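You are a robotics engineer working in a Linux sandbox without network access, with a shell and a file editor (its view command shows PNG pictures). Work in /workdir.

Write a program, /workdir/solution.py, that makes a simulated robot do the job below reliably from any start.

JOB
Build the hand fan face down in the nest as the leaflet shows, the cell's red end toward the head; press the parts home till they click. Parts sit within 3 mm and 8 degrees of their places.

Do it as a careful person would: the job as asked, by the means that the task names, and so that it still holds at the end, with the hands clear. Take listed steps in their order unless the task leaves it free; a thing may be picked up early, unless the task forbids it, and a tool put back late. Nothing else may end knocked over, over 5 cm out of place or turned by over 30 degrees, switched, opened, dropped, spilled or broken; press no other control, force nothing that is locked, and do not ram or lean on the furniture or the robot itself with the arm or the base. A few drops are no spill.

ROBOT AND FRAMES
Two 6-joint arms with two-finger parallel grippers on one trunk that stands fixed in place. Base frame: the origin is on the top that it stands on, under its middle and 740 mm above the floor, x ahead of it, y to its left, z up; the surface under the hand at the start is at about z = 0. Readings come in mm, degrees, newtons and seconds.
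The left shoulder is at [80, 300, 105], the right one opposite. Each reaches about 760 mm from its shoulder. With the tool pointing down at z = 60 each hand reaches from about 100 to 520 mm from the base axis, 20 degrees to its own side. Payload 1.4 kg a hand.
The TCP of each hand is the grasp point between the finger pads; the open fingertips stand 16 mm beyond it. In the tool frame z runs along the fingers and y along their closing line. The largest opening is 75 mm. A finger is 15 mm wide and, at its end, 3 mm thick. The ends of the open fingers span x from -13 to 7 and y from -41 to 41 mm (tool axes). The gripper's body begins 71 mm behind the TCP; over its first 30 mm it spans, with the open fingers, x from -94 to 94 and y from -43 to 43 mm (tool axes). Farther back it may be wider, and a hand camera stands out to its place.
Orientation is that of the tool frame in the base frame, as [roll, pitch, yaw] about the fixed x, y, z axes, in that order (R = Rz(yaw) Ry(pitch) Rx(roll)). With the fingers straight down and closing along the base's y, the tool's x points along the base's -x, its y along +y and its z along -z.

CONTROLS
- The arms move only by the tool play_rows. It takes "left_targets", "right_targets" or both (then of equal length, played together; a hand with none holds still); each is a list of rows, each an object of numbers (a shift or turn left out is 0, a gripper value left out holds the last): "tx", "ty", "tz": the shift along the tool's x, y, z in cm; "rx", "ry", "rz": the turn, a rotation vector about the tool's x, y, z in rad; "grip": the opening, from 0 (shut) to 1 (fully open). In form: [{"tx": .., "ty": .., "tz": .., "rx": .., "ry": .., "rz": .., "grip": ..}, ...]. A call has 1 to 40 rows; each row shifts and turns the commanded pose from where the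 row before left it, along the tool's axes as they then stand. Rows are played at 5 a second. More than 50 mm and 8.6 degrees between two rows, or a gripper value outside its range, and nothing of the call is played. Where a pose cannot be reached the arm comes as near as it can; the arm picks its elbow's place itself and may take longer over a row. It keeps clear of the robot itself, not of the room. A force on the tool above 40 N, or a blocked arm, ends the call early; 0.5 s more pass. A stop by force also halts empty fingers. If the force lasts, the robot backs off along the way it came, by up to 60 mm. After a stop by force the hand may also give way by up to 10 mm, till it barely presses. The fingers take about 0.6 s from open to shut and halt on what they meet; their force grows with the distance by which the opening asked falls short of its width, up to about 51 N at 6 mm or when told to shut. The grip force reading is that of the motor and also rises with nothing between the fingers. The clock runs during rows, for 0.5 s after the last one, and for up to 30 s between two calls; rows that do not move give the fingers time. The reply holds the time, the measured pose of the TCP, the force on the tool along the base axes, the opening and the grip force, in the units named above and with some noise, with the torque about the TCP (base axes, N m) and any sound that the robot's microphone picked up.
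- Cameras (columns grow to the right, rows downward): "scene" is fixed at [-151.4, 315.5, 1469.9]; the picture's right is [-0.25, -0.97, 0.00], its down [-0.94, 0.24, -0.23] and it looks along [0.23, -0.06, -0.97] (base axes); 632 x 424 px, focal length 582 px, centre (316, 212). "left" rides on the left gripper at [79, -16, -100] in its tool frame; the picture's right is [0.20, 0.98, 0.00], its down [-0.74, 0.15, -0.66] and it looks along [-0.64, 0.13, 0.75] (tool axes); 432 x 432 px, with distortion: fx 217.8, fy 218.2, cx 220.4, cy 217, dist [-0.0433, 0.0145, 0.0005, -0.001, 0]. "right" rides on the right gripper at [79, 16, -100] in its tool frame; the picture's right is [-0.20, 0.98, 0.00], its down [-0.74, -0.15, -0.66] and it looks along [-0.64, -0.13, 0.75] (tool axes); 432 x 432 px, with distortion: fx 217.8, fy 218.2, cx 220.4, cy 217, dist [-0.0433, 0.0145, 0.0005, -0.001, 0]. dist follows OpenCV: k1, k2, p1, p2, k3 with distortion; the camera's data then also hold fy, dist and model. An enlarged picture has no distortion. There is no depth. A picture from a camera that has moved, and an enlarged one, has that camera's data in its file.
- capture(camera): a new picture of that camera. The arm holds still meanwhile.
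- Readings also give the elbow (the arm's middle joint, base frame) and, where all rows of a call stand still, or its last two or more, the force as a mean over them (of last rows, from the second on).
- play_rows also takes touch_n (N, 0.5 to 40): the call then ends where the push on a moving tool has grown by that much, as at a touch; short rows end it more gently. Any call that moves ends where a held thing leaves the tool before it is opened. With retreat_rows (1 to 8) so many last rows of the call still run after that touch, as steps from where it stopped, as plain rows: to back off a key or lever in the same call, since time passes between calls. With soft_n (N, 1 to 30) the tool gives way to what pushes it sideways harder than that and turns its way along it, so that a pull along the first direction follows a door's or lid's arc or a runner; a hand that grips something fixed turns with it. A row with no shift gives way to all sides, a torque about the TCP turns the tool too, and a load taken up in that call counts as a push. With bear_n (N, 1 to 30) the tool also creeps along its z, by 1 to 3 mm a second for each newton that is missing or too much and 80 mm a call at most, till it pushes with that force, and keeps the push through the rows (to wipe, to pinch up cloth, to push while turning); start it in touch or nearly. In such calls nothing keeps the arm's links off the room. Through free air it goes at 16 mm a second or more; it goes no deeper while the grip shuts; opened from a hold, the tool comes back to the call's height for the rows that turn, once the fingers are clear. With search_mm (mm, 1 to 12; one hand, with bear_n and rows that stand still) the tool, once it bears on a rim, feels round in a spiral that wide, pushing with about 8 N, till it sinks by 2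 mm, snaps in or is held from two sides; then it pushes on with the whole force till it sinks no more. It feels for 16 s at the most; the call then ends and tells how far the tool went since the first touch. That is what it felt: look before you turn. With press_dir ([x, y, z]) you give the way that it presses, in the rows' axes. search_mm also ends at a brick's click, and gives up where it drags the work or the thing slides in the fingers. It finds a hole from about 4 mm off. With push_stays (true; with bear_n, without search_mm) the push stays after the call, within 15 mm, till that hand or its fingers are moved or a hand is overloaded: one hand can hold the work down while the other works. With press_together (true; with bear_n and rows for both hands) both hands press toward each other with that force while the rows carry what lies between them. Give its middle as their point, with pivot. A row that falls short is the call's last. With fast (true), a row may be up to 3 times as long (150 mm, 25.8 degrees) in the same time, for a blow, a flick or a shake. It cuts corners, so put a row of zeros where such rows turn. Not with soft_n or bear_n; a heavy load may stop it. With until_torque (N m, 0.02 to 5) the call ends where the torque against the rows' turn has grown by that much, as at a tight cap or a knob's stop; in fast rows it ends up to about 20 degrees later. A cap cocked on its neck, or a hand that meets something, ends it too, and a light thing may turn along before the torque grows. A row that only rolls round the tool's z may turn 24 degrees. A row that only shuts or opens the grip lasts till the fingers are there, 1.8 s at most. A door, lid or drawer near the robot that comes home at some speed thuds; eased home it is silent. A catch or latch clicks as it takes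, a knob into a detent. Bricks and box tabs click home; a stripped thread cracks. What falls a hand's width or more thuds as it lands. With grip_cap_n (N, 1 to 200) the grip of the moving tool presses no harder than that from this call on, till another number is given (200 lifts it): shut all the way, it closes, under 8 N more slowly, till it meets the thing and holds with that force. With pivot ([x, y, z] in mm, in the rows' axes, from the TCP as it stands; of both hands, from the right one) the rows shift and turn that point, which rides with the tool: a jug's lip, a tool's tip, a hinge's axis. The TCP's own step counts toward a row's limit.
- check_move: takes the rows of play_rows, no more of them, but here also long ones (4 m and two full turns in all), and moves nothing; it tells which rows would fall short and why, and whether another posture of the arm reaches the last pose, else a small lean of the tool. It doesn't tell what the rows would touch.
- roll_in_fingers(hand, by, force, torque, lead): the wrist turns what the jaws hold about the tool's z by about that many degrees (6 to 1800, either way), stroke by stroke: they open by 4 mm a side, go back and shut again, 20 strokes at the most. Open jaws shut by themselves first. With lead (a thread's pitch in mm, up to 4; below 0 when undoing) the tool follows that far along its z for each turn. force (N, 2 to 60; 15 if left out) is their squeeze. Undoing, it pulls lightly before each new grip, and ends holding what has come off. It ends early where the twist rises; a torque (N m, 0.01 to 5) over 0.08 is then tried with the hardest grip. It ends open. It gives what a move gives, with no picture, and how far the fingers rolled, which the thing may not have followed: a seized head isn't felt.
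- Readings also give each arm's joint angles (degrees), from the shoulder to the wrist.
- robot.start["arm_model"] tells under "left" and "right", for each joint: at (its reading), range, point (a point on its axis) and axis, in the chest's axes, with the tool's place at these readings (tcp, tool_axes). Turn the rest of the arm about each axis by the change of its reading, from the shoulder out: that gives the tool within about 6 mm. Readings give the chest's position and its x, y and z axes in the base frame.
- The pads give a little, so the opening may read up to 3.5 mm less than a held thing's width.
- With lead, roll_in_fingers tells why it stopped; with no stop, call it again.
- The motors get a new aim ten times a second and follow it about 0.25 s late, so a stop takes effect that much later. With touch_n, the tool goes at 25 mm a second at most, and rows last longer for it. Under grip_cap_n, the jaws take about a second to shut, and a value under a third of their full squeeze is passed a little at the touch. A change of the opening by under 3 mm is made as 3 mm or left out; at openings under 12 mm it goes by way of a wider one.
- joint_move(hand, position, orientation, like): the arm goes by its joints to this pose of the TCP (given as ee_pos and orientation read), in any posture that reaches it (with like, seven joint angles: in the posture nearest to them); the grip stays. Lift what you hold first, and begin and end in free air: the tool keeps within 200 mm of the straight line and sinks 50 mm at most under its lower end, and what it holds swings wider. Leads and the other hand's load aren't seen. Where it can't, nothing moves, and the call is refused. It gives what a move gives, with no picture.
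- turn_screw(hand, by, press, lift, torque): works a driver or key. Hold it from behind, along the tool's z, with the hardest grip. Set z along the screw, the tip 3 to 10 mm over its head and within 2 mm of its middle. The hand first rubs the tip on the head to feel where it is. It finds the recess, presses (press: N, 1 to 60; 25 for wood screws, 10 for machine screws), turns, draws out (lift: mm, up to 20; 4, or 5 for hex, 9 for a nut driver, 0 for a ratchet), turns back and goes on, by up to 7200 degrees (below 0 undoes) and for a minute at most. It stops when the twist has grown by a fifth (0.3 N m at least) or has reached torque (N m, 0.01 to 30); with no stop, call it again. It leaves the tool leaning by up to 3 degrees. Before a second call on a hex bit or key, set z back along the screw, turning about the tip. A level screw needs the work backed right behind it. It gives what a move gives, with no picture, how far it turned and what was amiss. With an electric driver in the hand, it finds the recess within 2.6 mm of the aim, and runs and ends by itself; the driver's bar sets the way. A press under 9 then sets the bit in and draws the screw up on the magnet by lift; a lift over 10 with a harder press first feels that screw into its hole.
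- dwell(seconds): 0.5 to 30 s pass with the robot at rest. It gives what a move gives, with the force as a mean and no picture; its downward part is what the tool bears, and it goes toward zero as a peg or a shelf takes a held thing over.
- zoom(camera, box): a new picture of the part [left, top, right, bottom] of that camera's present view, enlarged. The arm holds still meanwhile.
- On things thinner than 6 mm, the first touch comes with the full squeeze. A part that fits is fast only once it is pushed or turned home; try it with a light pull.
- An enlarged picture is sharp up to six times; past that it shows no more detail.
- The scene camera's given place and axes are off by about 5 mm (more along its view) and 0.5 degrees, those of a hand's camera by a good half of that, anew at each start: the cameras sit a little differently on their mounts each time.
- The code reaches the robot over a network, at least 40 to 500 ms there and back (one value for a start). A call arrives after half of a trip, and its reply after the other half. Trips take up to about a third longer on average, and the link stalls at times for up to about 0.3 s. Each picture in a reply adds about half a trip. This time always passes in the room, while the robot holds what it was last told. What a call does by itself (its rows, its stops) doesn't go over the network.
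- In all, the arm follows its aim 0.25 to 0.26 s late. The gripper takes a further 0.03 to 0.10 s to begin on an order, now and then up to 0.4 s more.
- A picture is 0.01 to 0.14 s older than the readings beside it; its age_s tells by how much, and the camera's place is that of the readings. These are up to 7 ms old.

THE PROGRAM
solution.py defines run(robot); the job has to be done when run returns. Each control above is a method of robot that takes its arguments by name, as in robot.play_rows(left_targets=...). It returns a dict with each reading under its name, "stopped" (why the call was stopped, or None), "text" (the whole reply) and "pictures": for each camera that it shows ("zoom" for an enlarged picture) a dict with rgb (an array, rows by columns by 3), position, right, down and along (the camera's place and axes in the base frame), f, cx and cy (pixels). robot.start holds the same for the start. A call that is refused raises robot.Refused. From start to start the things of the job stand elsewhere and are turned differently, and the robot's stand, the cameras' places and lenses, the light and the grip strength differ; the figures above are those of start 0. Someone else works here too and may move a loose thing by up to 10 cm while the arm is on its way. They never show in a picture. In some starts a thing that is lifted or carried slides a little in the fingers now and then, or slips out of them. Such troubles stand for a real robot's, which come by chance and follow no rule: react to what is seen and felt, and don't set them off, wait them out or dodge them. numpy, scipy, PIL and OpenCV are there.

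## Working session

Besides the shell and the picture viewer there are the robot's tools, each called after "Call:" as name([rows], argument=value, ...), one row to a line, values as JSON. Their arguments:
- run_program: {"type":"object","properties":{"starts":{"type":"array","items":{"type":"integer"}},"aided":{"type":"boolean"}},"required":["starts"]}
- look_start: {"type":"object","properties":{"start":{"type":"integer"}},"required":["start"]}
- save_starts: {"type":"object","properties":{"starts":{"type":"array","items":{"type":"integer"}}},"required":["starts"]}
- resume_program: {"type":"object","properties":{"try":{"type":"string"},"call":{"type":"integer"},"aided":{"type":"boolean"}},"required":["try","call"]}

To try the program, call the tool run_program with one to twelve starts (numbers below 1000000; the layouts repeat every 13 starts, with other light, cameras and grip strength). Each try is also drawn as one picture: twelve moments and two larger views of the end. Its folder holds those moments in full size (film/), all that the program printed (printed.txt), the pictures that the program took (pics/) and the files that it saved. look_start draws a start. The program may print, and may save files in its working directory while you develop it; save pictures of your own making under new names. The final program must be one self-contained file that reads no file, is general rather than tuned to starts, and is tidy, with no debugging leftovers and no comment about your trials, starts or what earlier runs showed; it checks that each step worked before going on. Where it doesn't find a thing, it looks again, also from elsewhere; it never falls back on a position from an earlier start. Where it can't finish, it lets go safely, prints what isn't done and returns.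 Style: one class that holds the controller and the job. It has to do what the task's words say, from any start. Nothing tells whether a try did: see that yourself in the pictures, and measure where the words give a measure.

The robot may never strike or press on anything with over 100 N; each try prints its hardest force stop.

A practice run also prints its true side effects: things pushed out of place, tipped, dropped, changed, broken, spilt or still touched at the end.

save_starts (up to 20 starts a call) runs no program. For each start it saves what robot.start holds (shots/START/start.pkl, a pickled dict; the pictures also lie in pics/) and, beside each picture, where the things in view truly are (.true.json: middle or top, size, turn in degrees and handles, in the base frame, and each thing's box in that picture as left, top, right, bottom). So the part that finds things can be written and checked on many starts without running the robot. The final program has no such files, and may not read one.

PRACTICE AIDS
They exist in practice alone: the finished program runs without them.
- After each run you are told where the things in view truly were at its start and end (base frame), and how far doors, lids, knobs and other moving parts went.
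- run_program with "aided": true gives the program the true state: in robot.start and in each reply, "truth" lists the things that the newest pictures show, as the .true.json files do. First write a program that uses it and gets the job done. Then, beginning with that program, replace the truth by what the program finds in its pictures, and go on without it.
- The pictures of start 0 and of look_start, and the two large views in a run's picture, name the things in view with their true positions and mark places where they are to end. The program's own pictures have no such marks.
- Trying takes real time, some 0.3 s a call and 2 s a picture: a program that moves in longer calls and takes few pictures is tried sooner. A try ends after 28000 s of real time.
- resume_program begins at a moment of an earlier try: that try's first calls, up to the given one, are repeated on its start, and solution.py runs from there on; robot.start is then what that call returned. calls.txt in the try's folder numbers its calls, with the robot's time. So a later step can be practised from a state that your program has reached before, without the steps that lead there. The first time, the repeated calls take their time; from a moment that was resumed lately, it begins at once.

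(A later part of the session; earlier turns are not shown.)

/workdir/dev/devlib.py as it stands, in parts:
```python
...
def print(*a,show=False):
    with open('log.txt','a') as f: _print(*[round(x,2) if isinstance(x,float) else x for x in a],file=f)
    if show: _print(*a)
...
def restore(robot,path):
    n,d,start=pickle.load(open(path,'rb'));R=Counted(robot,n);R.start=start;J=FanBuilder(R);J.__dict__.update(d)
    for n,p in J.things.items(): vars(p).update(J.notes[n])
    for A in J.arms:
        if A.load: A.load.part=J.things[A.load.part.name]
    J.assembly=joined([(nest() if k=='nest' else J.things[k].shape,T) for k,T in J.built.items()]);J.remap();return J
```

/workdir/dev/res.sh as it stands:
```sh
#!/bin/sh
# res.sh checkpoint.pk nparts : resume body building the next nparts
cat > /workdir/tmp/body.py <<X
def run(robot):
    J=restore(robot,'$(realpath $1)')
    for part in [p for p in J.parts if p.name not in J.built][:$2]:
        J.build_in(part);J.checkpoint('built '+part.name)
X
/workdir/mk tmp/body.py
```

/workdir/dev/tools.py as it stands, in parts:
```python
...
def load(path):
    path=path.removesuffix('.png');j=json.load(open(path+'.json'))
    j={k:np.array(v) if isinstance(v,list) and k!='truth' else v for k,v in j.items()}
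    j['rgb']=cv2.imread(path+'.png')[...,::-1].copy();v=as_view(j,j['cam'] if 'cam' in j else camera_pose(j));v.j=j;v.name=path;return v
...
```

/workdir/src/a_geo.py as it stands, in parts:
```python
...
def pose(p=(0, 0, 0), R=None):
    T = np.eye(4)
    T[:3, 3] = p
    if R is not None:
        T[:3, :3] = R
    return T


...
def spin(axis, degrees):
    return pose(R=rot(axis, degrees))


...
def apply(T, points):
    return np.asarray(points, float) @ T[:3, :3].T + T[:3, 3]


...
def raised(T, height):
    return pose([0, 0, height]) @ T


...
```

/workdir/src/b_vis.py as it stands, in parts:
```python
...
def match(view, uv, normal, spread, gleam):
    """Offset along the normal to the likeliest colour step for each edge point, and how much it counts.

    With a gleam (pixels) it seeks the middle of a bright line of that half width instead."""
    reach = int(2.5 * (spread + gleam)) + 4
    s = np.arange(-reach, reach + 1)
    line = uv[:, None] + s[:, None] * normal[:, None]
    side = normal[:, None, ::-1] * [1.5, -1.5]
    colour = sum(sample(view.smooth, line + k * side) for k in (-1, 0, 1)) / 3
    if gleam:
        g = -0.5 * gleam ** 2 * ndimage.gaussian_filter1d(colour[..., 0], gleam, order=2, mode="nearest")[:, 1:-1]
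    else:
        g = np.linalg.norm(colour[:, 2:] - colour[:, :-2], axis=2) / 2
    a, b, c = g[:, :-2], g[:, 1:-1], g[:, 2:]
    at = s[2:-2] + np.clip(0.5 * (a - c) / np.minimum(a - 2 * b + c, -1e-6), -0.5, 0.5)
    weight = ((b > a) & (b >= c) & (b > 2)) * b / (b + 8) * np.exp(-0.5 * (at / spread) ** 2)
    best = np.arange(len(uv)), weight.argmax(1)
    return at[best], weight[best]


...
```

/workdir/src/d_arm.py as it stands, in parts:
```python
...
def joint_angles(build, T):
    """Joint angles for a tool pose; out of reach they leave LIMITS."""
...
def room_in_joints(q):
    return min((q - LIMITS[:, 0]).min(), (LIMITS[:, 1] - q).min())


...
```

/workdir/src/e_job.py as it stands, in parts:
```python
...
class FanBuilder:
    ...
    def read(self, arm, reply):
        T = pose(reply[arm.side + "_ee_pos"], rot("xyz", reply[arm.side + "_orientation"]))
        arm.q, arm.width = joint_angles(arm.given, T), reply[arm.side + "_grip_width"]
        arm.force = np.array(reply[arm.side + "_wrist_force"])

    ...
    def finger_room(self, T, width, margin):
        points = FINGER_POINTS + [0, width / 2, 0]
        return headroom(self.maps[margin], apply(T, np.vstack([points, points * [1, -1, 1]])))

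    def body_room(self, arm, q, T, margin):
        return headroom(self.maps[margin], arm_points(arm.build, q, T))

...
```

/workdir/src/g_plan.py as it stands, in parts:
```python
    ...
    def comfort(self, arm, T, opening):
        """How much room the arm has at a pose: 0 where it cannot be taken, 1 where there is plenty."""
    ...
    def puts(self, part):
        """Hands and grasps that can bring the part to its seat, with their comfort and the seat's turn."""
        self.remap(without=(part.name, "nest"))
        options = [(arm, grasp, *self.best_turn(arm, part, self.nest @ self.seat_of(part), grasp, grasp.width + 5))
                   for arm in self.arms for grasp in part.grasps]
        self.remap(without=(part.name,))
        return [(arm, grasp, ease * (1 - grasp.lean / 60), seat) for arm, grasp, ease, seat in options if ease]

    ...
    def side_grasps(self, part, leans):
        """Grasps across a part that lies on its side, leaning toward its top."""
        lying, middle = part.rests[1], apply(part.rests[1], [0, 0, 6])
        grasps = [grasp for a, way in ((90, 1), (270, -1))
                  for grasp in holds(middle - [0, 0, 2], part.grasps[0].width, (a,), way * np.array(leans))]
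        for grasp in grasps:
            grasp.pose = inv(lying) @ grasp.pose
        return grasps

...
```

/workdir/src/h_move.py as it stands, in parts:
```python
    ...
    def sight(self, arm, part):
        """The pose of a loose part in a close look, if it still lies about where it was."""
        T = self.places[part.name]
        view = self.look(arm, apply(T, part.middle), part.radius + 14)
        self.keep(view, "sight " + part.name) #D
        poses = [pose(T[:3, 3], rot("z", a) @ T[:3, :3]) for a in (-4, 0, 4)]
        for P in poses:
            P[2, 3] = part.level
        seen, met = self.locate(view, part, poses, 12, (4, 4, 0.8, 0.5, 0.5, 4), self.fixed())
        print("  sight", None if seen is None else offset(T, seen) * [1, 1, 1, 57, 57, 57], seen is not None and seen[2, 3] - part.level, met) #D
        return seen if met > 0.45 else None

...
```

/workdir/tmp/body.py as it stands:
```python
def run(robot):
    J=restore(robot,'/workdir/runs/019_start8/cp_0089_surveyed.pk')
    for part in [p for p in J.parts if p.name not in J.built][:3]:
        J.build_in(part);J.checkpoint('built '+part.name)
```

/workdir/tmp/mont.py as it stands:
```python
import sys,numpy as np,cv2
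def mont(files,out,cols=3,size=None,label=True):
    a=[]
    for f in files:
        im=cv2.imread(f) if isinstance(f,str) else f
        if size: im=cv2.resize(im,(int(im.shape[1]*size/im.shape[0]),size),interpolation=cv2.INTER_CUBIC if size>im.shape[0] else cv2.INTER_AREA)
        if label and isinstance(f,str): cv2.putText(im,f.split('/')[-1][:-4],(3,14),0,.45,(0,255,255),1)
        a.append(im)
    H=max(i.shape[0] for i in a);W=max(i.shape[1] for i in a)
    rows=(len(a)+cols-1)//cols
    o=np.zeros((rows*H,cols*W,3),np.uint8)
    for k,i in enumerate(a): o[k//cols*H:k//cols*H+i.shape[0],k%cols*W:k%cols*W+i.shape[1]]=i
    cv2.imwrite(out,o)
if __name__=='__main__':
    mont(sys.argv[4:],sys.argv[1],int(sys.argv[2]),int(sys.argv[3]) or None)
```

```bash
cd /workdir; ls runs; cat runs/020_start8/log.txt | head -150; ls runs/020_start8 runs/020_start8/my; nproc; free -g
```

```text
002_start1
003_start3
004_start3
005_start3
006_start5
007_start5
008_start4
009_start11
009_start12
009_start2
009_start3
009_start4
009_start9
010_start11
010_start3
010_start4
010_start9
011_start5
011_start7
011_start8
012_start11
012_start12
012_start9
013_start11
013_start9
014_start11
014_start9
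015_start13
015_start19
016_start1
016_start8
017_start11
017_start3
017_start8
018_start8
019_start8
020_start8
plan front housing left direct 0.15 15
  sight [-0.66 -1.28  0.88 -0.07  0.15  0.07] 0.06 0.55
      settle [0.75 0.2  0.31] [-0.    0.   -0.26 -0.  ]
      settle [-0.51 -0.18  0.21] [ 0.  0.  0. -0.]
      settle [ 1.32  0.91 -2.81] [ 0.7  -0.21 -0.55 -0.  ]
      settle [-0.56  1.22 -0.76] [ 0.15  0.27 -0.   -0.  ]
      settle [ 0.49 -0.21  1.27] [-0.48  0.   -0.    0.  ]
      settle [-0.68  0.98 -2.38] [ 0.77  0.    0.   -0.  ]
      settle [-0.24  0.15  0.35] [-0.12  0.    0.    0.  ]
  grip 57.8 59 off [-0.29  0.08 -0.01] [ 0.91 -0.02  0.3 ]
  in hand [-0.71  0.22 -0.36 -0.81  0.07 -0.22] [0.49 0.48 0.41]
== checkpoint 103 holding front housing t 140
  in hand [-0.03  0.   -0.   -0.01 -0.03 -0.01] [0.45 0.45 0.46]
  nest [ 0.6   1.08  1.52 -0.02 -0.04  0.14] [0.61 0.61]
      settle [ 0.71 -0.3   0.33] [-0.12 -0.14 -0.   -0.  ]
      settle [0.67 0.48 0.04] [-0.   -0.08 -0.22 -0.  ]
      settle [-0.32  0.43  0.83] [-0.    0.15 -0.   -0.  ]
      settle [ 1.07  0.47 -0.37] [ 0.   -0.18 -0.27 -0.  ]
      settle [-1.65 -0.34  0.56] [-0.    0.31  0.31 -0.  ]
      settle [-0.07  0.11  0.14] [-0.  0. -0. -0.]
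  start [0.45 0.72 8.87]
  dipped [ 0.26 -0.8   4.78]
  slid [-0.22 -0.45  0.62]
  bear 4 [ 1.05  1.13 -1.09] [-0.3  0.2  4.8]
  bear 10 [ 2.28  1.61 -1.99] [ 1.6 -1.2 13.3]
  bear 18 [ 2.72  1.9  -2.98] [-1.4  0.5 18.2]
  bear 26 [ 3.03  2.15 -3.88] [-1.2  0.7 26.4]
  relaxed [ 0.12  0.34 -0.28] 57.8
  nest [ 0.87  0.3   1.68 -0.06 -0.15  0.1 ] [0.56 0.57]
  placed [-0.44  0.44 -0.54 -0.16 -0.17  0.03] [0.48 0.45 0.37]
== checkpoint 121 built front housing t 182
plan cooler tile left direct 0.95 0
  sight [ 0.79  1.16  1.03  0.67 -0.14  0.04] -0.08 0.68
      settle [1.15 0.78 0.55] [-0.   -0.23 -0.    0.  ]
      settle [-0.76  1.85  1.  ] [-0.    0.   -0.64  0.  ]
      settle [0.2  0.59 0.53] [-0. -0. -0.  0.]
      settle [-1.49 -0.33 -0.91] [ 0.33  0.23 -0.    0.  ]
      settle [1.02 0.55 0.74] [-0.26 -0.17 -0.    0.  ]
      settle [-0.71 -0.22 -0.99] [ 0.32  0.   -0.    0.  ]
      settle [0.15 0.14 0.42] [-0.13  0.   -0.    0.  ]
      settle [-0.37  0.22 -0.09] [ 0.  0. -0.  0.]
  grip 18.6 20 off [ 0.43 -0.16  0.09] [0.14 0.24 0.09]
  in hand [-0.14  0.11 -0.03  0.21 -0.49 -0.13] [0.57 0.57 0.57]
== checkpoint 135 holding cooler tile t 198
  in hand [-0.01  0.01 -0.01 -0.   -0.11 -0.02] [0.65 0.65 0.65]
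  nest [ 1.04 -0.09  0.71  0.01 -0.06  0.16] [0.26 0.55]
      settle [-0.86 -0.33  1.38] [-0.23  0.22  0.2  -0.  ]
      settle [-0.12  0.05  0.76] [-0.14  0.07 -0.    0.  ]
      settle [-0.13 -0.07  0.37] [-0.  0.  0.  0.]
  start [ 0.77 -0.2   7.33]
  dipped [0.39 0.16 5.52]
  relaxed [0.39 0.36 5.52] 18.6
  nest [ 1.64  0.63  1.15 -0.04 -0.08  0.06] [0.24 0.54]
  placed [-0.17  0.14 -0.68  0.23  0.02  0.63] [0.71 0.71 0.46]
  nest [ 1.11 -0.35  0.9   0.   -0.13  0.16] [0.27 0.54]
      settle [-1.05  1.74 -2.87] [ 0.58  0.2  -0.38 -0.  ]
      settle [-0.94 -0.1  -1.63] [ 0.35  0.    0.   -0.  ]
      settle [-0.3   0.07  0.19] [-0.  0.  0. -0.]
  push 4 [-0.2   1.08 -0.59] [ 1.7 -1.3 10. ]
  push 10 [-0.19  1.28 -1.1 ] [ 1.5 -0.7 14.5]
  push 18 [-0.5   1.18 -2.01] [ 1.4 -0.1 20.2]
  push 26 [-1.67  1.48 -3.43] [-0.3  0.5 26.6]
  nest [ 0.94 -0.61  0.6  -0.01 -0.11  0.03] [0.5 0.5]
  placed [-0.29  0.04 -0.74  0.62  0.57  0.22] [0.72 0.67 0.5 ]
== checkpoint 159 built cooler tile t 237
plan heat sink left relay 0.61 28
  sight [1.31 2.31 1.07 0.46 0.29 2.62] 0.79 0.65
      settle [ 0.08 -1.13 -0.56] [0.   0.   0.39 0.  ]
      settle [-0.33 -0.12 -0.68] [ 0.  0. -0.  0.]
      settle [ 0.55  0.06 -0.81] [ 0.21 -0.23  0.    0.  ]
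      settle [-0.99 -0.79 -1.14] [ 0.16  0.27  0.   -0.  ]
      settle [1.18 0.89 0.22] [ 0.   -0.41 -0.    0.  ]
      settle [-0.56 -0.27 -0.52] [ 0.  0. -0.  0.]
  grip 19.0 20 off [0.51 0.28 0.49] [0.42 0.48 0.39]
  in hand [ 1.47  0.14  0.12  0.23 -0.45 -0.19] [0.3  0.61 0.38]
plan heat sink left direct 0.97 0
  sight [ 0.13 -1.    1.52  0.71  0.   -0.02] 1.52 0.35
  blob [159.57 548.91   8.  ] 15.5
    heat sink 0.61 1.00 0.89 z0.7
    motor 0.31 0.69 0.90 z0.4
    motor 0.37 0.74 0.95 z0.7
    driver board 0.32 0.95 0.81 z-0.3
found heat sink [159.77 547.1    0.7 ] 60 2.06
plan heat sink left direct 0.97 0
  sight [ 0.45  1.88  0.71  0.49 -0.12 -0.14] 1.4 0.39
  blob [160.32 546.92   8.  ] 15.2
    heat sink 0.62 1.00 0.89 z0.6
    motor 0.34 0.70 0.92 z0.0
    motor 0.40 0.75 0.96 z0.5
    driver board 0.32 0.96 0.82 z-0.4
found heat sink [160.76 547.08   0.56] 60 2.06
  blob [ 24.36 -56.06   8.  ] 13.2
plan heat sink left direct 0.97 0
  sight [-0.19  2.02  0.77  0.59 -0.07 -0.02] 1.34 0.4
  blob [159.43 547.52   8.  ] 15.1
    heat sink 0.61 1.00 0.88 z0.6
    motor 0.31 0.70 0.91 z0.1
    motor 0.40 0.75 0.96 z0.5
    driver board 0.34 0.95 0.82 z-0.9
found heat sink [159.56 547.31   0.62] 60 2.04
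plan heat sink left direct 0.97 0
  sight [ 1.14  1.72  0.73  0.52 -0.09 -0.16] 1.35 0.35
  blob [160.13 548.76   8.  ] 14.9
    heat sink 0.60 1.00 0.88 z0.6
    motor 0.36 0.77 0.99 z-0.3
    driver board 0.31 0.95 0.81 z-0.2
found heat sink [160.25 547.43   0.58] 60 2.04
  blob [ 24.31 -57.93   8.  ] 14.1
plan heat sink left direct 0.97 0
  sight [ 0.19  1.61  0.74  0.41 -0.09 -0.19] 1.32 0.41
runs/020_start8:
calls.txt
cp_0103_holding_front_housing.pk
cp_0121_built_front_housing.pk
cp_0135_holding_cooler_tile.pk
cp_0159_built_cooler_tile.pk
film
film.png
log.txt
my
ov
pics
printed.txt
solution.py

runs/020_start8/my:
0092_sight_front_housing.json
0092_sight_front_housing.png
0103_held_front_housing.json
0103_held_front_housing.png
0105_hover_front_housing.json
0105_hover_front_housing.png
0121_placed_front_housing.json
0121_placed_front_housing.png
0124_sight_cooler_tile.json
0124_sight_cooler_tile.png
0135_held_cooler_tile.json
0135_held_cooler_tile.png
0137_hover_cooler_tile.json
0137_hover_cooler_tile.png
0145_placed_cooler_tile.json
0145_placed_cooler_tile.png
0159_placed_cooler_tile.json
0159_placed_cooler_tile.png
0162_sight_heat_sink.json
0162_sight_heat_sink.png
0171_held_heat_sink.json
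0171_held_heat_sink.png
0180_sight_heat_sink.json
0180_sight_heat_sink.png
0182_wide.json
0182_wide.png
0184_wide.json
0184_wide.png
0186_wide.json
0186_wide.png
0188_wide.json
0188_wide.png
0189_blob.json
0189_blob.png
0191_wide.json
0191_wide.png
0193_wide.json
0193_wide.png
0195_wide.json
0195_wide.png
0197_wide.json
0197_wide.png
0199_wide.json
0199_wide.png
0201_wide.json
0201_wide.png
0203_wide.json
0203_wide.png
0205_wide.json
0205_wide.png
0207_wide.json
0207_wide.png
0209_wide.json
0209_wide.png
0212_sight_heat_sink.json
0212_sight_heat_sink.png
0214_wide.json
0214_wide.png
0216_wide.json
0216_wide.png
0218_wide.json
0218_wide.png
0220_wide.json
0220_wide.png
0221_blob.json
0221_blob.png
0223_wide.json
0223_wide.png
0225_wide.json
0225_wide.png
0227_wide.json
0227_wide.png
0229_wide.json
0229_wide.png
0231_wide.json
0231_wide.png
0233_wide.json
0233_wide.png
0235_wide.json
0235_wide.png
0237_wide.json
0237_wide.png
0239_wide.json
0239_wide.png
0241_wide.json
0241_wide.png
0242_blob.json
0242_blob.png
0245_sight_heat_sink.json
0245_sight_heat_sink.png
0247_wide.json
0247_wide.png
0249_wide.json
0249_wide.png
0251_wide.json
0251_wide.png
0253_wide.json
0253_wide.png
0254_blob.json
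0254_blob.png
0256_wide.json
0256_wide.png
0258_wide.json
0258_wide.png
0260_wide.json
0260_wide.png
0262_wide.json
0262_wide.png
0264_wide.json
0264_wide.png
0266_wide.json
0266_wide.png
0268_wide.json
0268_wide.png
0270_wide.json
0270_wide.png
0272_wide.json
0272_wide.png
0274_wide.json
0274_wide.png
0277_sight_heat_sink.json
0277_sight_heat_sink.png
0279_wide.json
0279_wide.png
0281_wide.json
0281_wide.png
0283_wide.json
0283_wide.png
0285_wide.json
0285_wide.png
0286_blob.json
0286_blob.png
0288_wide.json
0288_wide.png
0290_wide.json
0290_wide.png
0292_wide.json
0292_wide.png
0294_wide.json
0294_wide.png
0296_wide.json
0296_wide.png
0298_wide.json
0298_wide.png
0300_wide.json
0300_wide.png
0302_wide.json
0302_wide.png
0304_wide.json
0304_wide.png
0306_wide.json
0306_wide.png
0307_blob.json
0307_blob.png
0310_sight_heat_sink.json
0310_sight_heat_sink.png
2
               total        used        free      shared  buff/cache   available
Mem:               3           0           3           0           0           3
Swap:              0           0           0
```

```bash
cd /workdir; python3 tmp/mont.py tmp/leaf.jpg 3 600 runs/005_start3/pics/00[4-9]_zoom.png; python3 -c "
import json
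j=json.load(open('shots/8/pics/000_scene.true.json'))
print(j.keys())
for t in j['things']: print(t)
"
```

```text
dict_keys(['time_s', 'things'])
{'name': 'front housing', 'centre': [97.0, 91.0, 13.0], 'size': [59.0, 59.0, 26.0], 'yaw': -4.0, 'tilt': 0, 'foot_top_z': [0.0, 26.0], 'box': [277, 302, 307, 335]}
{'name': 'ceramic cooler tile', 'centre': [245.0, 384.0, 16.0], 'size': [20.0, 20.0, 4.0], 'yaw': -100.0, 'tilt': 0, 'foot_top_z': [14.0, 18.0], 'box': [263, 172, 274, 183]}
{'name': 'round grille', 'centre': [255.0, -115.0, 6.0], 'size': [54.0, 54.0, 13.0], 'yaw': 69.0, 'tilt': 0, 'foot_top_z': [0.0, 13.0], 'box': [407, 340, 435, 369]}
{'name': 'copper heat sink', 'centre': [421.0, 420.0, 5.0], 'size': [20.0, 20.0, 9.0], 'yaw': -37.0, 'tilt': 0, 'foot_top_z': [0.0, 9.0], 'box': [316, 128, 325, 132]}
{'name': 'small motor', 'centre': [368.0, 389.0, 8.0], 'size': [15.0, 15.0, 21.0], 'yaw': -45.0, 'tilt': 90, 'foot_top_z': [0.0, 15.0], 'box': [307, 146, 314, 154]}
{'name': 'bare frame', 'centre': [357.0, 277.0, 9.0], 'size': [54.0, 157.0, 17.0], 'yaw': -161.0, 'tilt': 1, 'foot_top_z': [0.0, 18.0], 'box': [304, 164, 369, 208]}
{'name': 'driver board', 'centre': [237.0, 335.0, 19.0], 'size': [26.0, 22.0, 10.0], 'yaw': -100.0, 'tilt': 0, 'foot_top_z': [14.0, 24.0], 'box': [272, 189, 285, 202]}
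{'name': 'cell clamp', 'centre': [155.0, 180.0, 6.0], 'size': [25.0, 14.0, 12.0], 'yaw': 83.0, 'tilt': 0, 'foot_top_z': [0.0, 12.0], 'box': [284, 263, 296, 277]}
{'name': 'wire loop', 'centre': [227.0, 286.0, 16.0], 'size': [31.0, 33.0, 4.0], 'yaw': -100.0, 'tilt': 0, 'foot_top_z': [13.0, 18.0], 'box': [281, 205, 297, 219]}
{'name': 'open back shell', 'centre': [296.0, 45.0, 17.0], 'size': [62.0, 160.0, 45.0], 'yaw': -25.0, 'tilt': 6, 'foot_top_z': [-14.0, 49.0], 'box': [362, 238, 401, 317]}
{'name': 'trim ring', 'centre': [345.0, -123.0, 5.0], 'size': [59.0, 59.0, 11.0], 'yaw': -17.0, 'tilt': 0, 'foot_top_z': [0.0, 11.0], 'box': [442, 314, 472, 344]}
{'name': 'parts pallet', 'centre': [237.0, 335.0, 8.0], 'size': [150.0, 56.0, 16.0], 'yaw': -100.0, 'tilt': 0, 'foot_top_z': [0.0, 16.0], 'box': [256, 168, 305, 230]}
{'name': 'hand fan leaflet', 'centre': [573.0, 178.0, 133.0], 'size': [420.0, 193.0, 265.0], 'yaw': -90.0, 'tilt': 0, 'foot_top_z': [0.0, 265.0], 'box': [347, 17, 573, 258]}
{'name': 'carton of trim rings', 'centre': [599.0, -345.0, 55.0], 'size': [170.0, 220.0, 110.0], 'yaw': -88.0, 'tilt': 0, 'foot_top_z': [0.0, 110.0], 'box': [562, 272, 632, 413]}
{'name': 'carton of rotors', 'centre': [593.0, -155.0, 85.0], 'size': [170.0, 220.0, 170.0], 'yaw': -89.0, 'tilt': 0, 'foot_top_z': [0.0, 170.0], 'box': [487, 175, 632, 334]}
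{'name': 'carton of back shells', 'centre': [599.0, 505.0, 70.0], 'size': [170.0, 220.0, 140.0], 'yaw': -91.0, 'tilt': 0, 'foot_top_z': [0.0, 140.0], 'box': [300, 0, 406, 106]}
```

View /workdir/tmp/leaf.jpg

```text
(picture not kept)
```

```bash
cd /workdir; python3 tmp/mont.py tmp/m.jpg 4 430 runs/020_start8/my/0162_sight_heat_sink.png runs/020_start8/my/0171_held_heat_sink.png runs/020_start8/my/0180_sight_heat_sink.png runs/020_start8/my/0189_blob.png runs/020_start8/my/0092*.png runs/020_start8/my/0105*.png runs/020_start8/my/0137*.png runs/020_start8/my/0159*.png
```

```text
(no output)
```

View /workdir/tmp/m.jpg

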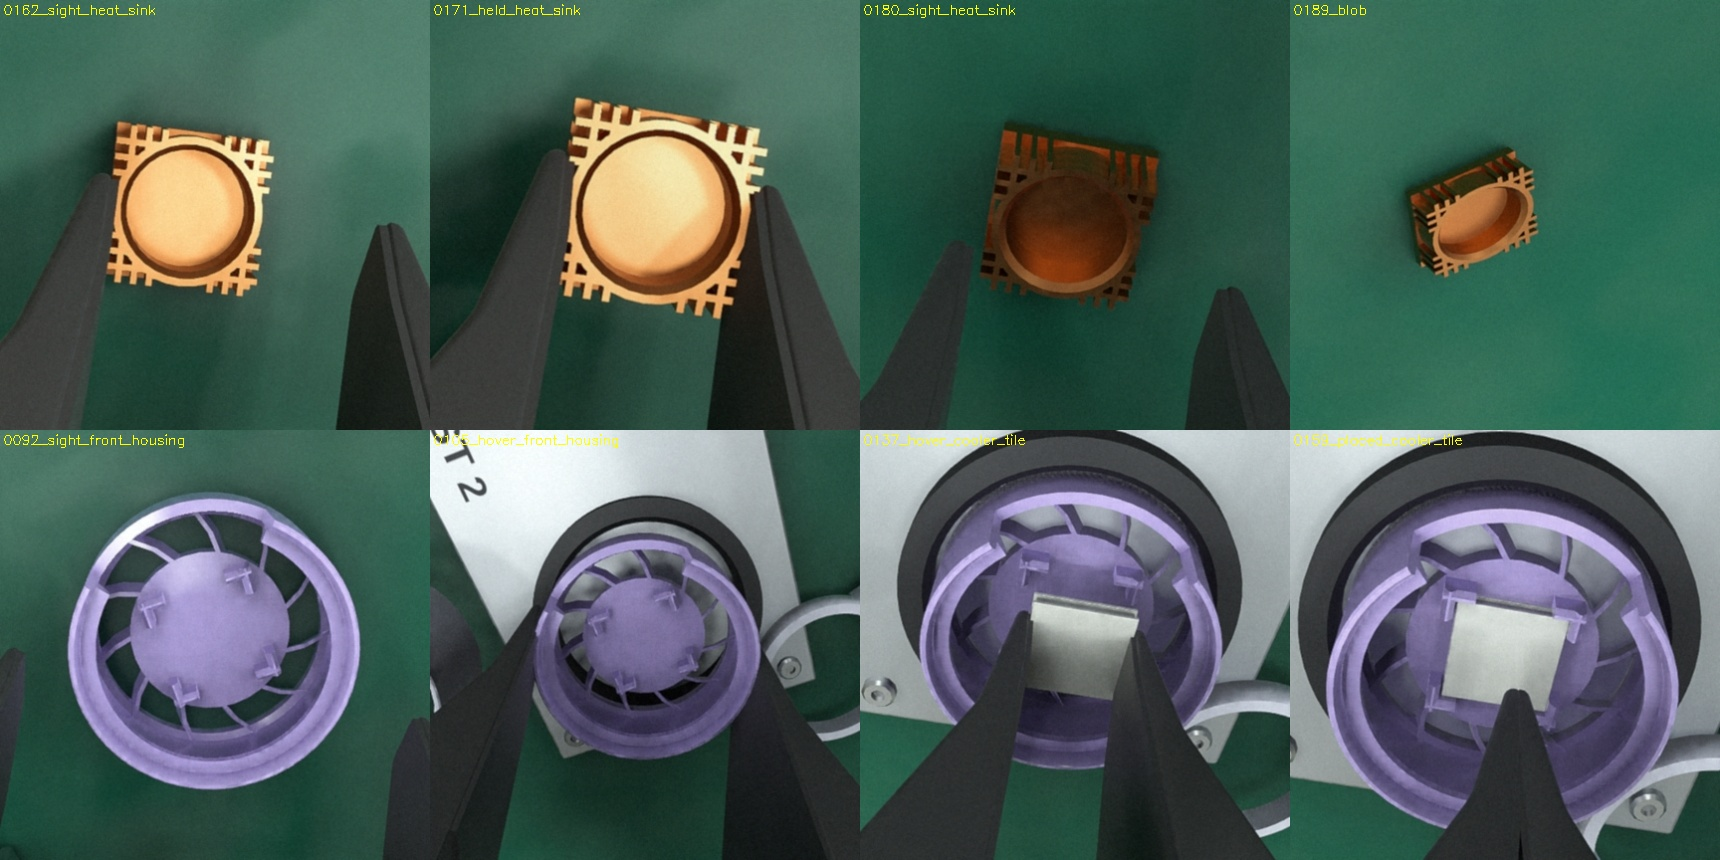

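```bash
cd /workdir; python3 - <<'E'
import re
p='src/b_vis.py';s=open(p).read()
s=s.replace("""    weight = ((b > a) & (b >= c) & (b > 2)) * b / (b + 8) * np.exp(-0.5 * (at / spread) ** 2)
""","""    faint = np.minimum(2.5 + 0.045 * colour[:, 2:-2].mean(2), 8)
    weight = ((b > a) & (b >= c) & (b > 2)) * b / (b + faint) * np.exp(-0.5 * (at / spread) ** 2)
""")
open(p,'w').write(s)
p='src/h_move.py';s=open(p).read()
s=s.replace("return seen if met > 0.45 else None","return seen if met > 0.33 else None")
open(p,'w').write(s)
E
dev/res.sh runs/020_start8/cp_0159_built_cooler_tile.pk 3; head -5 runs/020_start8/calls.txt; cat runs/020_start8/printed.txt | tail -20
```

```text
built
1 2.1 s play_rows
2 4.1 s play_rows
3 7.2 s play_rows
4 10.3 s play_rows
5 10.4 s zoom
Traceback (most recent call last):
  File "solution.py", line 1554, in run
    J.build_in(part);J.checkpoint('built '+part.name)
    ~~~~~~~~~~^^^^^^
  File "solution.py", line 1503, in build_in
    raise RuntimeError("could not take the " + part.name)
RuntimeError: could not take the heat sink
```

Call:
resume_program(try="020_start8", call=159)

```text
start 8: the program crashed; ended at 414 s after 148 calls; force stops 0; side effects: none; picture: runs/021_start8/film.png
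truly, at the start (base frame, mm): front housing middle [97.0, 91.0, 13.0], turned -4.0 degrees; ceramic cooler tile middle [245.0, 384.0, 16.0], turned -100.0 degrees; round grille middle [255.0, -115.0, 6.0], turned 69.0 degrees; copper heat sink middle [421.0, 420.0, 5.0], turned -37.0 degrees; small motor middle [368.0, 389.0, 8.0], turned -45.0 degrees; bare frame middle [357.0, 277.0, 9.0], turned -161.0 degrees; driver board middle [237.0, 335.0, 19.0], turned -100.0 degrees; cell clamp middle [155.0, 180.0, 6.0], turned 83.0 degrees; wire loop middle [227.0, 286.0, 16.0], turned -100.0 degrees; open back shell middle [296.0, 45.0, 17.0], turned -25.0 degrees; trim ring middle [345.0, -123.0, 5.0], turned -17.0 degrees; parts pallet middle [237.0, 335.0, 8.0], turned -100.0 degrees; hand fan leaflet middle [573.0, 178.0, 133.0], turned -90.0 degrees; carton of trim rings middle [599.0, -345.0, 55.0], turned -88.0 degrees; carton of rotors middle [593.0, -155.0, 85.0], turned -89.0 degrees; carton of back shells middle [599.0, 505.0, 70.0], turned -91.0 degrees
truly, at the end (base frame, mm): front housing middle [332.0, 176.0, 23.0], turned -91.0 degrees; round grille middle [255.0, -115.0, 6.0], turned 69.0 degrees; copper heat sink middle [332.0, 176.0, 24.0], turned -90.0 degrees; small motor middle [157.0, 547.0, 7.0], turned -89.0 degrees; small rotor middle [259.0, 463.0, 8.0], turned -82.0 degrees; bare frame middle [357.0, 277.0, 9.0], turned -161.0 degrees; driver board middle [237.0, 335.0, 19.0], turned -100.0 degrees; banded cell middle [137.0, 369.0, 9.0], turned -79.0 degrees; cell clamp middle [155.0, 180.0, 6.0], turned 83.0 degrees; wire loop middle [227.0, 286.0, 16.0], turned -100.0 degrees; open back shell middle [296.0, 45.0, 17.0], turned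 -25.0 degrees; trim ring middle [345.0, -123.0, 5.0], turned -17.0 degrees; parts pallet middle [237.0, 335.0, 8.0], turned -100.0 degrees; carton of back shells middle [599.0, 505.0, 70.0], turned -91.0 degrees
Traceback (most recent call last):
  File "solution.py", line 1555, in run
    J.build_in(part);J.checkpoint('built '+part.name)
    ~~~~~~~~~~^^^^^^
  File "solution.py", line 1504, in build_in
    raise RuntimeError("could not take the " + part.name)
RuntimeError: could not take the motor
```

```bash
cd /workdir; grep -v settle runs/021_start8/log.txt; ls runs/021_start8/my runs/021_start8/ov
```

```text
plan heat sink left relay 0.61 28
  sight [1.48 2.38 1.15 0.48 0.3  2.61] 0.87 0.65
  grip 19.0 20 off [ 0.23 -0.08  0.22] [1.59 0.8  0.63]
  in hand [ 0.48  0.12 -0.18 -0.27 -0.47 -0.02] [0.64 0.64 0.39]
plan heat sink left direct 0.97 0
  sight [-0.16  1.22  1.48  0.81 -0.1   0.13] 1.48 0.45
  grip 19.0 20 off [0.14 0.07 0.57] [0.14 0.47 0.48]
  in hand [-0.16  0.2  -0.41 -0.12 -0.66 -0.2 ] [0.41 0.41 0.26]
== checkpoint 194 holding heat sink t 161
  in hand [ 0.    0.04 -0.03 -0.01 -0.06  0.11] [0.51 0.51 0.51]
  nest [ 1.07 -0.17  0.62  0.01 -0.09  0.14] [0.55 0.55]
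  start [ 0.25 -0.4   3.28]
  dipped [-1.28  0.43  1.15]
  bear 4 [-0.13  0.54 -0.54] [-0.1  0.1  5.7]
  bear 10 [ 0.18  0.77 -1.25] [ 0.1 -0.3 12.4]
  #202  heard: snap
  bear 18 [ 0.32  0.48 -2.75] [-0.1 -0.1 13.5]
  bear 26 [ 0.43  0.58 -3.55] [-0.5 -0.1 24.4]
  relaxed [-0.26  0.41 -1.24] 19.0
  nest [ 0.27 -0.21  0.92  0.   -0.08 -0.01] [0.43 0.38]
  placed [-0.01  0.06  0.02  0.33 -0.01  0.09] [0.56 0.41 0.34]
== checkpoint 207 built heat sink t 194
plan motor left relay 0.81 15
  sight [ 2.89  2.54  0.28  0.49 -0.5  -0.36] 1.07 0.5
  grip 13.7 15 off [-0.08 -0.07  0.  ] [-0.08 -0.07  0.  ]
  in hand [-0.82  0.15 -0.69 -0.05 -0.73 -0.44] [0.35 0.61 0.61]
plan motor left relay 0.93 0
  sight [ 0.52  0.31  0.66  0.   -0.26 -0.64] 0.66 0.47
  grip 13.7 15 off [ 0.54  0.01 -0.13] [ 0.44 -0.29 -0.23]
  in hand [-0.69  0.26 -0.49  0.   -1.55  0.19] [0.62 0.62 0.36]
plan motor left relay 0.93 0
  sight [-0.84 -1.5   0.32  0.01 -0.24 -0.18] 0.32 0.45
  grip 13.7 15 off [-0.25  0.62  0.07] [-0.64  0.42 -0.13]
  in hand [-0.74  0.37 -0.89  0.02 -1.88  0.36] [0.4  0.6  0.21]
plan motor left relay 0.93 0
  sight [-2.78 -1.72  0.52  0.   -0.24  0.03] 0.52 0.47
  grip 13.7 15 off [-0.04  0.13  0.25] [-0.14  0.03  0.25]
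  in hand [-0.31  0.25 -0.36  0.01 -1.71  0.49] [0.63 0.62 0.35]
plan motor left relay 0.93 0
  sight [ 0.28 -0.75  0.22  0.   -0.14 -0.52] 0.22 0.46
  grip 13.7 15 off [-0.39  0.    0.09] [-0.39 -0.21  0.08]
  in hand [-0.87  0.32 -0.8   0.01 -1.87  0.21] [0.38 0.62 0.25]
plan motor left relay 0.93 0
  sight [-0.85  0.1   0.5  -0.01 -0.28  0.18] 0.5 0.46
  grip 13.7 15 off [ 0.14 -0.2  -0.09] [ 0.44 -0.11 -0.49]
  in hand [-0.69  0.3  -0.66  0.   -1.62  0.3 ] [0.22 0.62 0.23]
runs/021_start8/my:
0162_sight_heat_sink.json
0162_sight_heat_sink.png
0174_held_heat_sink.json
0174_held_heat_sink.png
0183_sight_heat_sink.json
0183_sight_heat_sink.png
0194_held_heat_sink.json
0194_held_heat_sink.png
0196_hover_heat_sink.json
0196_hover_heat_sink.png
0207_placed_heat_sink.json
0207_placed_heat_sink.png
0210_sight_motor.json
0210_sight_motor.png
0215_held_motor.json
0215_held_motor.png
0224_sight_motor.json
0224_sight_motor.png
0231_held_motor.json
0231_held_motor.png
0240_sight_motor.json
0240_sight_motor.png
0247_held_motor.json
0247_held_motor.png
0256_sight_motor.json
0256_sight_motor.png
0265_held_motor.json
0265_held_motor.png
0274_sight_motor.json
0274_sight_motor.png
0285_held_motor.json
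0285_held_motor.png
0294_sight_motor.json
0294_sight_motor.png
0301_held_motor.json
0301_held_motor.png

runs/021_start8/ov:
0196_hover_heat_sink.jpg
0207_placed_heat_sink.jpg
```

```bash
cd /workdir; cat > dev/off.py <<'E'
# offline access to a checkpoint: J=off(path)
import glob,types
exec(''.join(open(f).read() for f in sorted(glob.glob('/workdir/src/[a-y]_*.py')))+open('/workdir/dev/devlib.py').read())
print=_print
def off(path):
    n,d,start=pickle.load(open(path,'rb'))
    return restore(types.SimpleNamespace(start=start,Refused=Exception),path)
E
cat > tmp/t.py <<'E'
exec(open('/workdir/dev/off.py').read())
J=off('runs/021_start8/cp_0207_built_heat_sink.pk')
p=J.things['motor'];puts=J.puts(p);print(len(puts))
A=J.arms[0]
for L in (25,28,31,34):
  for g in J.side_grasps(p,[L]):
    for a in (0,90,180,270):
      for name,held in (('lying',p.rests[1]),('held',spin('x',26))):
        low=pose([160,547,0])@spin('z',a)@held
        low=raised(low,-apply(low,p.shape.V)[:,2].min())
        T=low@g.pose;q=joint_angles(A.build,T)
        print(L,a,name,'z',T[:3,2],'x',T[:3,0],'joint %.1f'%room_in_joints(q),'body %.1f'%J.body_room(A,q,T,6),'fing %.1f'%J.finger_room(T,g.opening,1),'c %.2f'%J.comfort(A,T,g.opening)) if L==31 else 0
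E
python3 tmp/t.py
```

```text
1
31 0 lying z [-0.   -0.52 -0.86] x [-0.   -0.86  0.52] joint 5.4 body 22.2 fing 2.2 c 0.75
31 0 held z [-0.   -1.    0.09] x [-0.    0.09  1.  ] joint -54.8 body -133.4 fing -92.7 c 0.00
31 90 lying z [ 0.52 -0.   -0.86] x [ 0.86 -0.    0.52] joint 33.8 body 22.2 fing 2.2 c 0.91
31 90 held z [ 1.   -0.    0.09] x [-0.09 -0.    1.  ] joint -15.4 body -132.1 fing -92.7 c 0.00
31 180 lying z [ 0.    0.52 -0.86] x [0.   0.86 0.52] joint -26.5 body 22.2 fing 2.2 c 0.00
31 180 held z [0.   1.   0.09] x [ 0.   -0.09  1.  ] joint -87.8 body -269.8 fing -92.7 c 0.00
31 270 lying z [-0.52  0.   -0.86] x [-0.86  0.    0.52] joint 20.0 body 22.2 fing 2.2 c 0.95
31 270 held z [-1.    0.    0.09] x [0.09 0.   1.  ] joint -34.5 body -133.3 fing -92.7 c 0.00
31 0 lying z [-0.   -0.52 -0.86] x [ 0.    0.86 -0.52] joint -44.9 body 39.7 fing 2.1 c 0.00
31 0 held z [-0.   -1.    0.09] x [ 0.   -0.09 -1.  ] joint -61.6 body -104.4 fing -5.6 c 0.00
31 90 lying z [ 0.52 -0.   -0.86] x [-0.86  0.   -0.52] joint 42.5 body 39.7 fing 2.1 c 0.92
31 90 held z [ 1.   -0.    0.09] x [ 0.09  0.   -1.  ] joint -49.3 body -104.4 fing -5.6 c 0.00
31 180 lying z [ 0.    0.52 -0.86] x [-0.   -0.86 -0.52] joint 32.4 body 39.7 fing 2.1 c 0.97
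31 180 held z [0.   1.   0.09] x [-0.    0.09 -1.  ] joint -92.9 body -182.7 fing -5.6 c 0.00
31 270 lying z [-0.52  0.   -0.86] x [ 0.86 -0.   -0.52] joint -8.0 body 39.7 fing 2.1 c 0.00
31 270 held z [-1.    0.    0.09] x [-0.09 -0.   -1.  ] joint -57.1 body -104.4 fing -5.6 c 0.00
```

```bash
cd /workdir; sed -i 's/for a, way in ((90, 1), (270, -1))/for a, way in ((90, -1), (270, 1))/' src/g_plan.py; python3 tmp/t.py
```

```text
1
31 0 lying z [ 0.    0.52 -0.86] x [-0.   -0.86 -0.52] joint 30.5 body 39.7 fing 2.1 c 0.97
31 0 held z [ 0.   -0.54 -0.84] x [-0.   -0.84  0.54] joint 2.8 body 20.1 fing 4.1 c 0.70
31 90 lying z [-0.52  0.   -0.86] x [ 0.86 -0.   -0.52] joint -10.1 body 39.7 fing 2.1 c 0.00
31 90 held z [ 0.54 -0.   -0.84] x [ 0.84 -0.    0.54] joint 35.6 body 20.1 fing 4.1 c 0.91
31 180 lying z [-0.   -0.52 -0.86] x [ 0.    0.86 -0.52] joint -45.5 body 39.7 fing 2.1 c 0.00
31 180 held z [-0.    0.54 -0.84] x [0.   0.84 0.54] joint -25.7 body 20.1 fing 4.1 c 0.00
31 270 lying z [ 0.52 -0.   -0.86] x [-0.86  0.   -0.52] joint 39.4 body 39.7 fing 2.1 c 0.91
31 270 held z [-0.54  0.   -0.84] x [-0.84  0.    0.54] joint 18.1 body 20.1 fing 4.1 c 0.92
31 0 lying z [ 0.    0.52 -0.86] x [0.   0.86 0.52] joint -23.6 body 22.2 fing 2.2 c 0.00
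31 0 held z [ 0.   -0.54 -0.84] x [ 0.    0.84 -0.54] joint -45.6 body 36.9 fing 4.0 c 0.00
31 90 lying z [-0.52  0.   -0.86] x [-0.86  0.    0.52] joint 18.5 body 22.2 fing 2.2 c 0.93
31 90 held z [ 0.54 -0.   -0.84] x [-0.84  0.   -0.54] joint 40.8 body 36.9 fing 4.0 c 0.91
31 180 lying z [-0.   -0.52 -0.86] x [-0.   -0.86  0.52] joint 3.5 body 22.2 fing 2.2 c 0.73
31 180 held z [-0.    0.54 -0.84] x [-0.   -0.84 -0.54] joint 30.6 body 36.9 fing 4.0 c 0.97
31 270 lying z [ 0.52 -0.   -0.86] x [ 0.86 -0.    0.52] joint 37.0 body 22.2 fing 2.2 c 0.91
31 270 held z [-0.54  0.   -0.84] x [ 0.84 -0.   -0.54] joint -9.9 body 36.9 fing 4.0 c 0.00
```

```bash
cd /workdir; dev/res.sh runs/021_start8/cp_0207_built_heat_sink.pk 3
```

```text
built
```

Call:
resume_program(try="021_start8", call=207)

```text
start 8: the program ran to its end; ended at 458 s after 124 calls; force stops 0; side effects: none; picture: runs/022_start8/film.png
truly, at the start (base frame, mm): front housing middle [97.0, 91.0, 13.0], turned -4.0 degrees; ceramic cooler tile middle [245.0, 384.0, 16.0], turned -100.0 degrees; round grille middle [255.0, -115.0, 6.0], turned 69.0 degrees; copper heat sink middle [421.0, 420.0, 5.0], turned -37.0 degrees; small motor middle [368.0, 389.0, 8.0], turned -45.0 degrees; bare frame middle [357.0, 277.0, 9.0], turned -161.0 degrees; driver board middle [237.0, 335.0, 19.0], turned -100.0 degrees; cell clamp middle [155.0, 180.0, 6.0], turned 83.0 degrees; wire loop middle [227.0, 286.0, 16.0], turned -100.0 degrees; open back shell middle [296.0, 45.0, 17.0], turned -25.0 degrees; trim ring middle [345.0, -123.0, 5.0], turned -17.0 degrees; parts pallet middle [237.0, 335.0, 8.0], turned -100.0 degrees; hand fan leaflet middle [573.0, 178.0, 133.0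], turned -90.0 degrees; carton of trim rings middle [599.0, -345.0, 55.0], turned -88.0 degrees; carton of rotors middle [593.0, -155.0, 85.0], turned -89.0 degrees; carton of back shells middle [599.0, 505.0, 70.0], turned -91.0 degrees
truly, at the end (base frame, mm): front housing middle [332.0, 175.0, 23.0], turned -87.0 degrees; ceramic cooler tile middle [332.0, 175.0, 18.0], turned -87.0 degrees; round grille middle [255.0, -115.0, 6.0], turned 69.0 degrees; copper heat sink middle [332.0, 175.0, 24.0], turned -86.0 degrees; small motor middle [332.0, 175.0, 34.0], turned -43.0 degrees; small rotor middle [332.0, 175.0, 46.0], turned -152.0 degrees; bare frame middle [281.0, 175.0, 32.0], turned -90.0 degrees; driver board middle [237.0, 335.0, 19.0], turned -100.0 degrees; cell clamp middle [155.0, 180.0, 6.0], turned 83.0 degrees; wire loop middle [227.0, 286.0, 16.0], turned -100.0 degrees; open back shell middle [296.0, 45.0, 17.0], turned -25.0 degrees; trim ring middle [345.0, -123.0, 5.0], turned -17.0 degrees; parts pallet middle [237.0, 335.0, 8.0], turned -100.0 degrees; hand fan leaflet middle [573.0, 178.0, 133.0], turned -90.0 degrees; carton of rotors middle [593.0, -155.0, 85.0], turned -89.0 degrees; carton of back shells middle [599.0, 505.0, 70.0], turned -91.0 degrees
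```

```bash
cd /workdir; grep -v settle runs/022_start8/log.txt; ls runs/022_start8/ov
```

```text
plan motor left relay 0.63 31
  sight [ 2.68  2.54  0.32  0.57 -0.64 -0.15] 1.12 0.56
  grip 13.7 15 off [ 0.04 -0.12  0.21] [ 0.33 -0.02  0.31]
  in hand [-0.66  0.06 -0.54  0.1  -0.24  0.22] [0.33 0.62 0.62]
plan motor left direct 0.99 0
  sight [-0.3   1.75  0.52  0.07 -0.01  3.97] 0.52 0.52
  grip 13.7 15 off [-0.17 -0.12  0.2 ] [ 0.32 -0.33  0.51]
  in hand [-0.42  0.48 -0.32 -1.18  0.25 -0.04] [0.34 0.59 0.62]
== checkpoint 233 holding motor t 115
  in hand [ 0.   -0.02 -0.   -0.11  0.09 -0.  ] [0.6 0.6 0.6]
  nest [ 0.15  0.12  0.34 -0.04 -0.04  0.03] [0.47 0.46]
  start [0.27 0.28 7.61]
  dipped [-0.46  0.1   3.47]
  slid [0.7  0.46 1.38]
  bear 4 [ 0.81  0.4  -1.01] [ 1.  -1.2  6.2]
  bear 10 [ 0.97  0.73 -1.21] [ 0.7 -0.3 12.6]
  bear 18 [ 0.84  0.14 -2.33] [ 0.5 -0.5 18.9]
  bear 26 [-1.2  -0.19 -4.15] [ 1.1 -1.2 27.5]
  relaxed [ 0.53  0.31 -0.73] 13.7
  nest [ 0.53 -0.51  0.88 -0.01 -0.04  0.2 ] [0.41 0.42]
  placed [ 0.05 -0.25  1.99  1.62 -0.6   0.06] [0.61 0.54 0.54]
== checkpoint 247 built motor t 148
plan rotor left direct 0.99 0
  sight [ 0.91  1.85  0.51  0.3   0.06 -0.24] 0.61 0.61
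  grip 16.3 18 off [0.7  0.15 0.41] [0.2  0.64 0.69]
  in hand [-0.1   0.18 -0.15 -0.55 -0.64 -0.  ] [0.53 0.53 0.52]
== checkpoint 262 holding rotor t 167
  in hand [-0.04 -0.03 -0.02 -0.08  0.14  0.02] [0.63 0.63 0.63]
  nest [ 0.89 -0.36  0.62 -0.03 -0.07 -0.06] [0.44 0.46]
  start [-0.4  -0.15 15.55]
  dipped [-0.34 -0.25 13.64]
  slid [-0.4  -0.55  6.66]
  #276  heard: snap, snap
  bear 4 [-0.49 -0.72  4.16] [ 2.  -1.3 14. ]
  bear 10 [-0.64 -1.26  3.65] [ 2.5 -1.4 19.8]
  bear 18 [-1.08 -1.1   2.36] [-0.2 -1.1 24.8]
  bear 26 [-3.02 -1.39 -1.55] [ 0.2 -0.6 29.6]
  relaxed [-0.94 -0.62  4.56] 16.3
  nest [ 1.07 -0.33  0.65 -0.06 -0.02 -0.05] [0.28 0.42]
  placed [ 0.69 -0.53  5.14  0.37  0.4   2.69] [0.23 0.6  0.6 ]
== checkpoint 283 built rotor t 210
plan frame left direct 0.91 0
  sight [-0.27 -0.13  0.33 -0.09  0.13 -0.1 ] 0.54 0.7
  grip 33.1 34 off [ 0.21 -0.54 -0.35] [ 0.5  -0.44 -0.34]
  in hand [ 0.63 -0.27 -0.44  0.14 -0.34  0.14] [0.6  0.65 0.66]
== checkpoint 294 holding frame t 225
  in hand [-0.01 -0.02 -0.03  0.04 -0.07 -0.01] [0.65 0.65 0.65]
  nest [ 0.4  -0.84  0.55 -0.04 -0.01 -0.02] [0.7  0.71]
  start [ 0.11  1.01 13.01]
  dipped [-0.61 -0.63  6.35]
  slid [-0.31 -0.29 -0.42]
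  bear 4 [-0.66 -0.7  -0.53] [-0.3 -0.5  5.7]
  bear 10 [-0.56 -1.65 -1.53] [ 2.1  0.1 11.8]
  bear 18 [-1.25 -2.57 -2.5 ] [ 1.8 -0.4 19.2]
  bear 26 [-1.89 -5.28 -5.57] [ 3.9 -1.5 25.9]
  relaxed [-1.11 -0.42 -1.27] 33.1
  nest [-0.18 -0.35  0.57 -0.06 -0.03 -0.02] [0.6 0.6]
  placed [-0.05  0.5   0.91  0.54 -0.7   0.13] [0.66 0.66 0.52]
  nest [ 0.62 -0.59  0.34 -0.05 -0.04  0.1 ] [0.38 0.41]
  push 4 [-1.61  0.22  0.95] [-1.5  0.4  8.8]
  push 10 [-1.9   0.12  0.25] [-0.2  0.7 12.8]
  #327  heard: snap
  push 18 [-1.49 -0.37 -1.25] [-0.3 -0.9 21.1]
  push 26 [-2.94  0.24 -2.96] [ 1.2 -0.2 29. ]
  nest [ 0.63 -0.5   0.92 -0.07  0.    0.12] [0.61 0.61]
  placed [ 0.08 -0.07 -0.13  0.33 -0.34 -0.  ] [0.63 0.63 0.62]
== checkpoint 331 built frame t 297
0235_hover_motor.jpg
0247_placed_motor.jpg
0264_hover_rotor.jpg
0283_placed_rotor.jpg
0296_hover_frame.jpg
0315_placed_frame.jpg
0331_placed_frame.jpg
```

```bash
cd /workdir
dev/res.sh runs/022_start8/cp_0331_built_frame.pk 4; python3 tmp/mont.py tmp/m.jpg 4 480 runs/022_start8/ov/*.jpg
```

```text
built
```

Call:
resume_program(try="022_start8", call=331)

```text
start 8: the program crashed; ended at 493 s after 27 calls; force stops 0; side effects: none; picture: runs/023_start8/film.png
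truly, at the start (base frame, mm): front housing middle [97.0, 91.0, 13.0], turned -4.0 degrees; ceramic cooler tile middle [245.0, 384.0, 16.0], turned -100.0 degrees; round grille middle [255.0, -115.0, 6.0], turned 69.0 degrees; copper heat sink middle [421.0, 420.0, 5.0], turned -37.0 degrees; small motor middle [368.0, 389.0, 8.0], turned -45.0 degrees; bare frame middle [357.0, 277.0, 9.0], turned -161.0 degrees; driver board middle [237.0, 335.0, 19.0], turned -100.0 degrees; cell clamp middle [155.0, 180.0, 6.0], turned 83.0 degrees; wire loop middle [227.0, 286.0, 16.0], turned -100.0 degrees; open back shell middle [296.0, 45.0, 17.0], turned -25.0 degrees; trim ring middle [345.0, -123.0, 5.0], turned -17.0 degrees; parts pallet middle [237.0, 335.0, 8.0], turned -100.0 degrees; hand fan leaflet middle [573.0, 178.0, 133.0], turned -90.0 degrees; carton of trim rings middle [599.0, -345.0, 55.0], turned -88.0 degrees; carton of rotors middle [593.0, -155.0, 85.0], turned -89.0 degrees; carton of back shells middle [599.0, 505.0, 70.0], turned -91.0 degrees
truly, at the end (base frame, mm): front housing middle [333.0, 175.0, 23.0], turned -87.0 degrees; ceramic cooler tile middle [333.0, 175.0, 18.0], turned -87.0 degrees; round grille middle [255.0, -115.0, 6.0], turned 69.0 degrees; copper heat sink middle [333.0, 175.0, 24.0], turned -86.0 degrees; small motor middle [333.0, 175.0, 34.0], turned -43.0 degrees; small rotor middle [333.0, 175.0, 46.0], turned -152.0 degrees; bare frame middle [282.0, 175.0, 32.0], turned -90.0 degrees; driver board middle [292.0, 175.0, 37.0], turned -89.0 degrees; banded cell middle [137.0, 369.0, 9.0], turned -79.0 degrees; cell clamp middle [155.0, 180.0, 6.0], turned 83.0 degrees; wire loop middle [227.0, 286.0, 16.0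], turned -100.0 degrees; open back shell middle [296.0, 45.0, 17.0], turned -25.0 degrees; trim ring middle [345.0, -123.0, 5.0], turned -17.0 degrees; parts pallet middle [237.0, 335.0, 8.0], turned -100.0 degrees; hand fan leaflet middle [573.0, 178.0, 133.0], turned -90.0 degrees; carton of rotors middle [593.0, -155.0, 85.0], turned -89.0 degrees
Traceback (most recent call last):
  File "solution.py", line 1555, in run
    J.build_in(part);J.checkpoint('built '+part.name)
    ~~~~~~~~~~^^^^^^
  File "solution.py", line 1486, in build_in
    way = self.plan(part)
  File "solution.py", line 1318, in plan
    raise RuntimeError("no grasp reaches the " + part.name)
RuntimeError: no grasp reaches the cell
```

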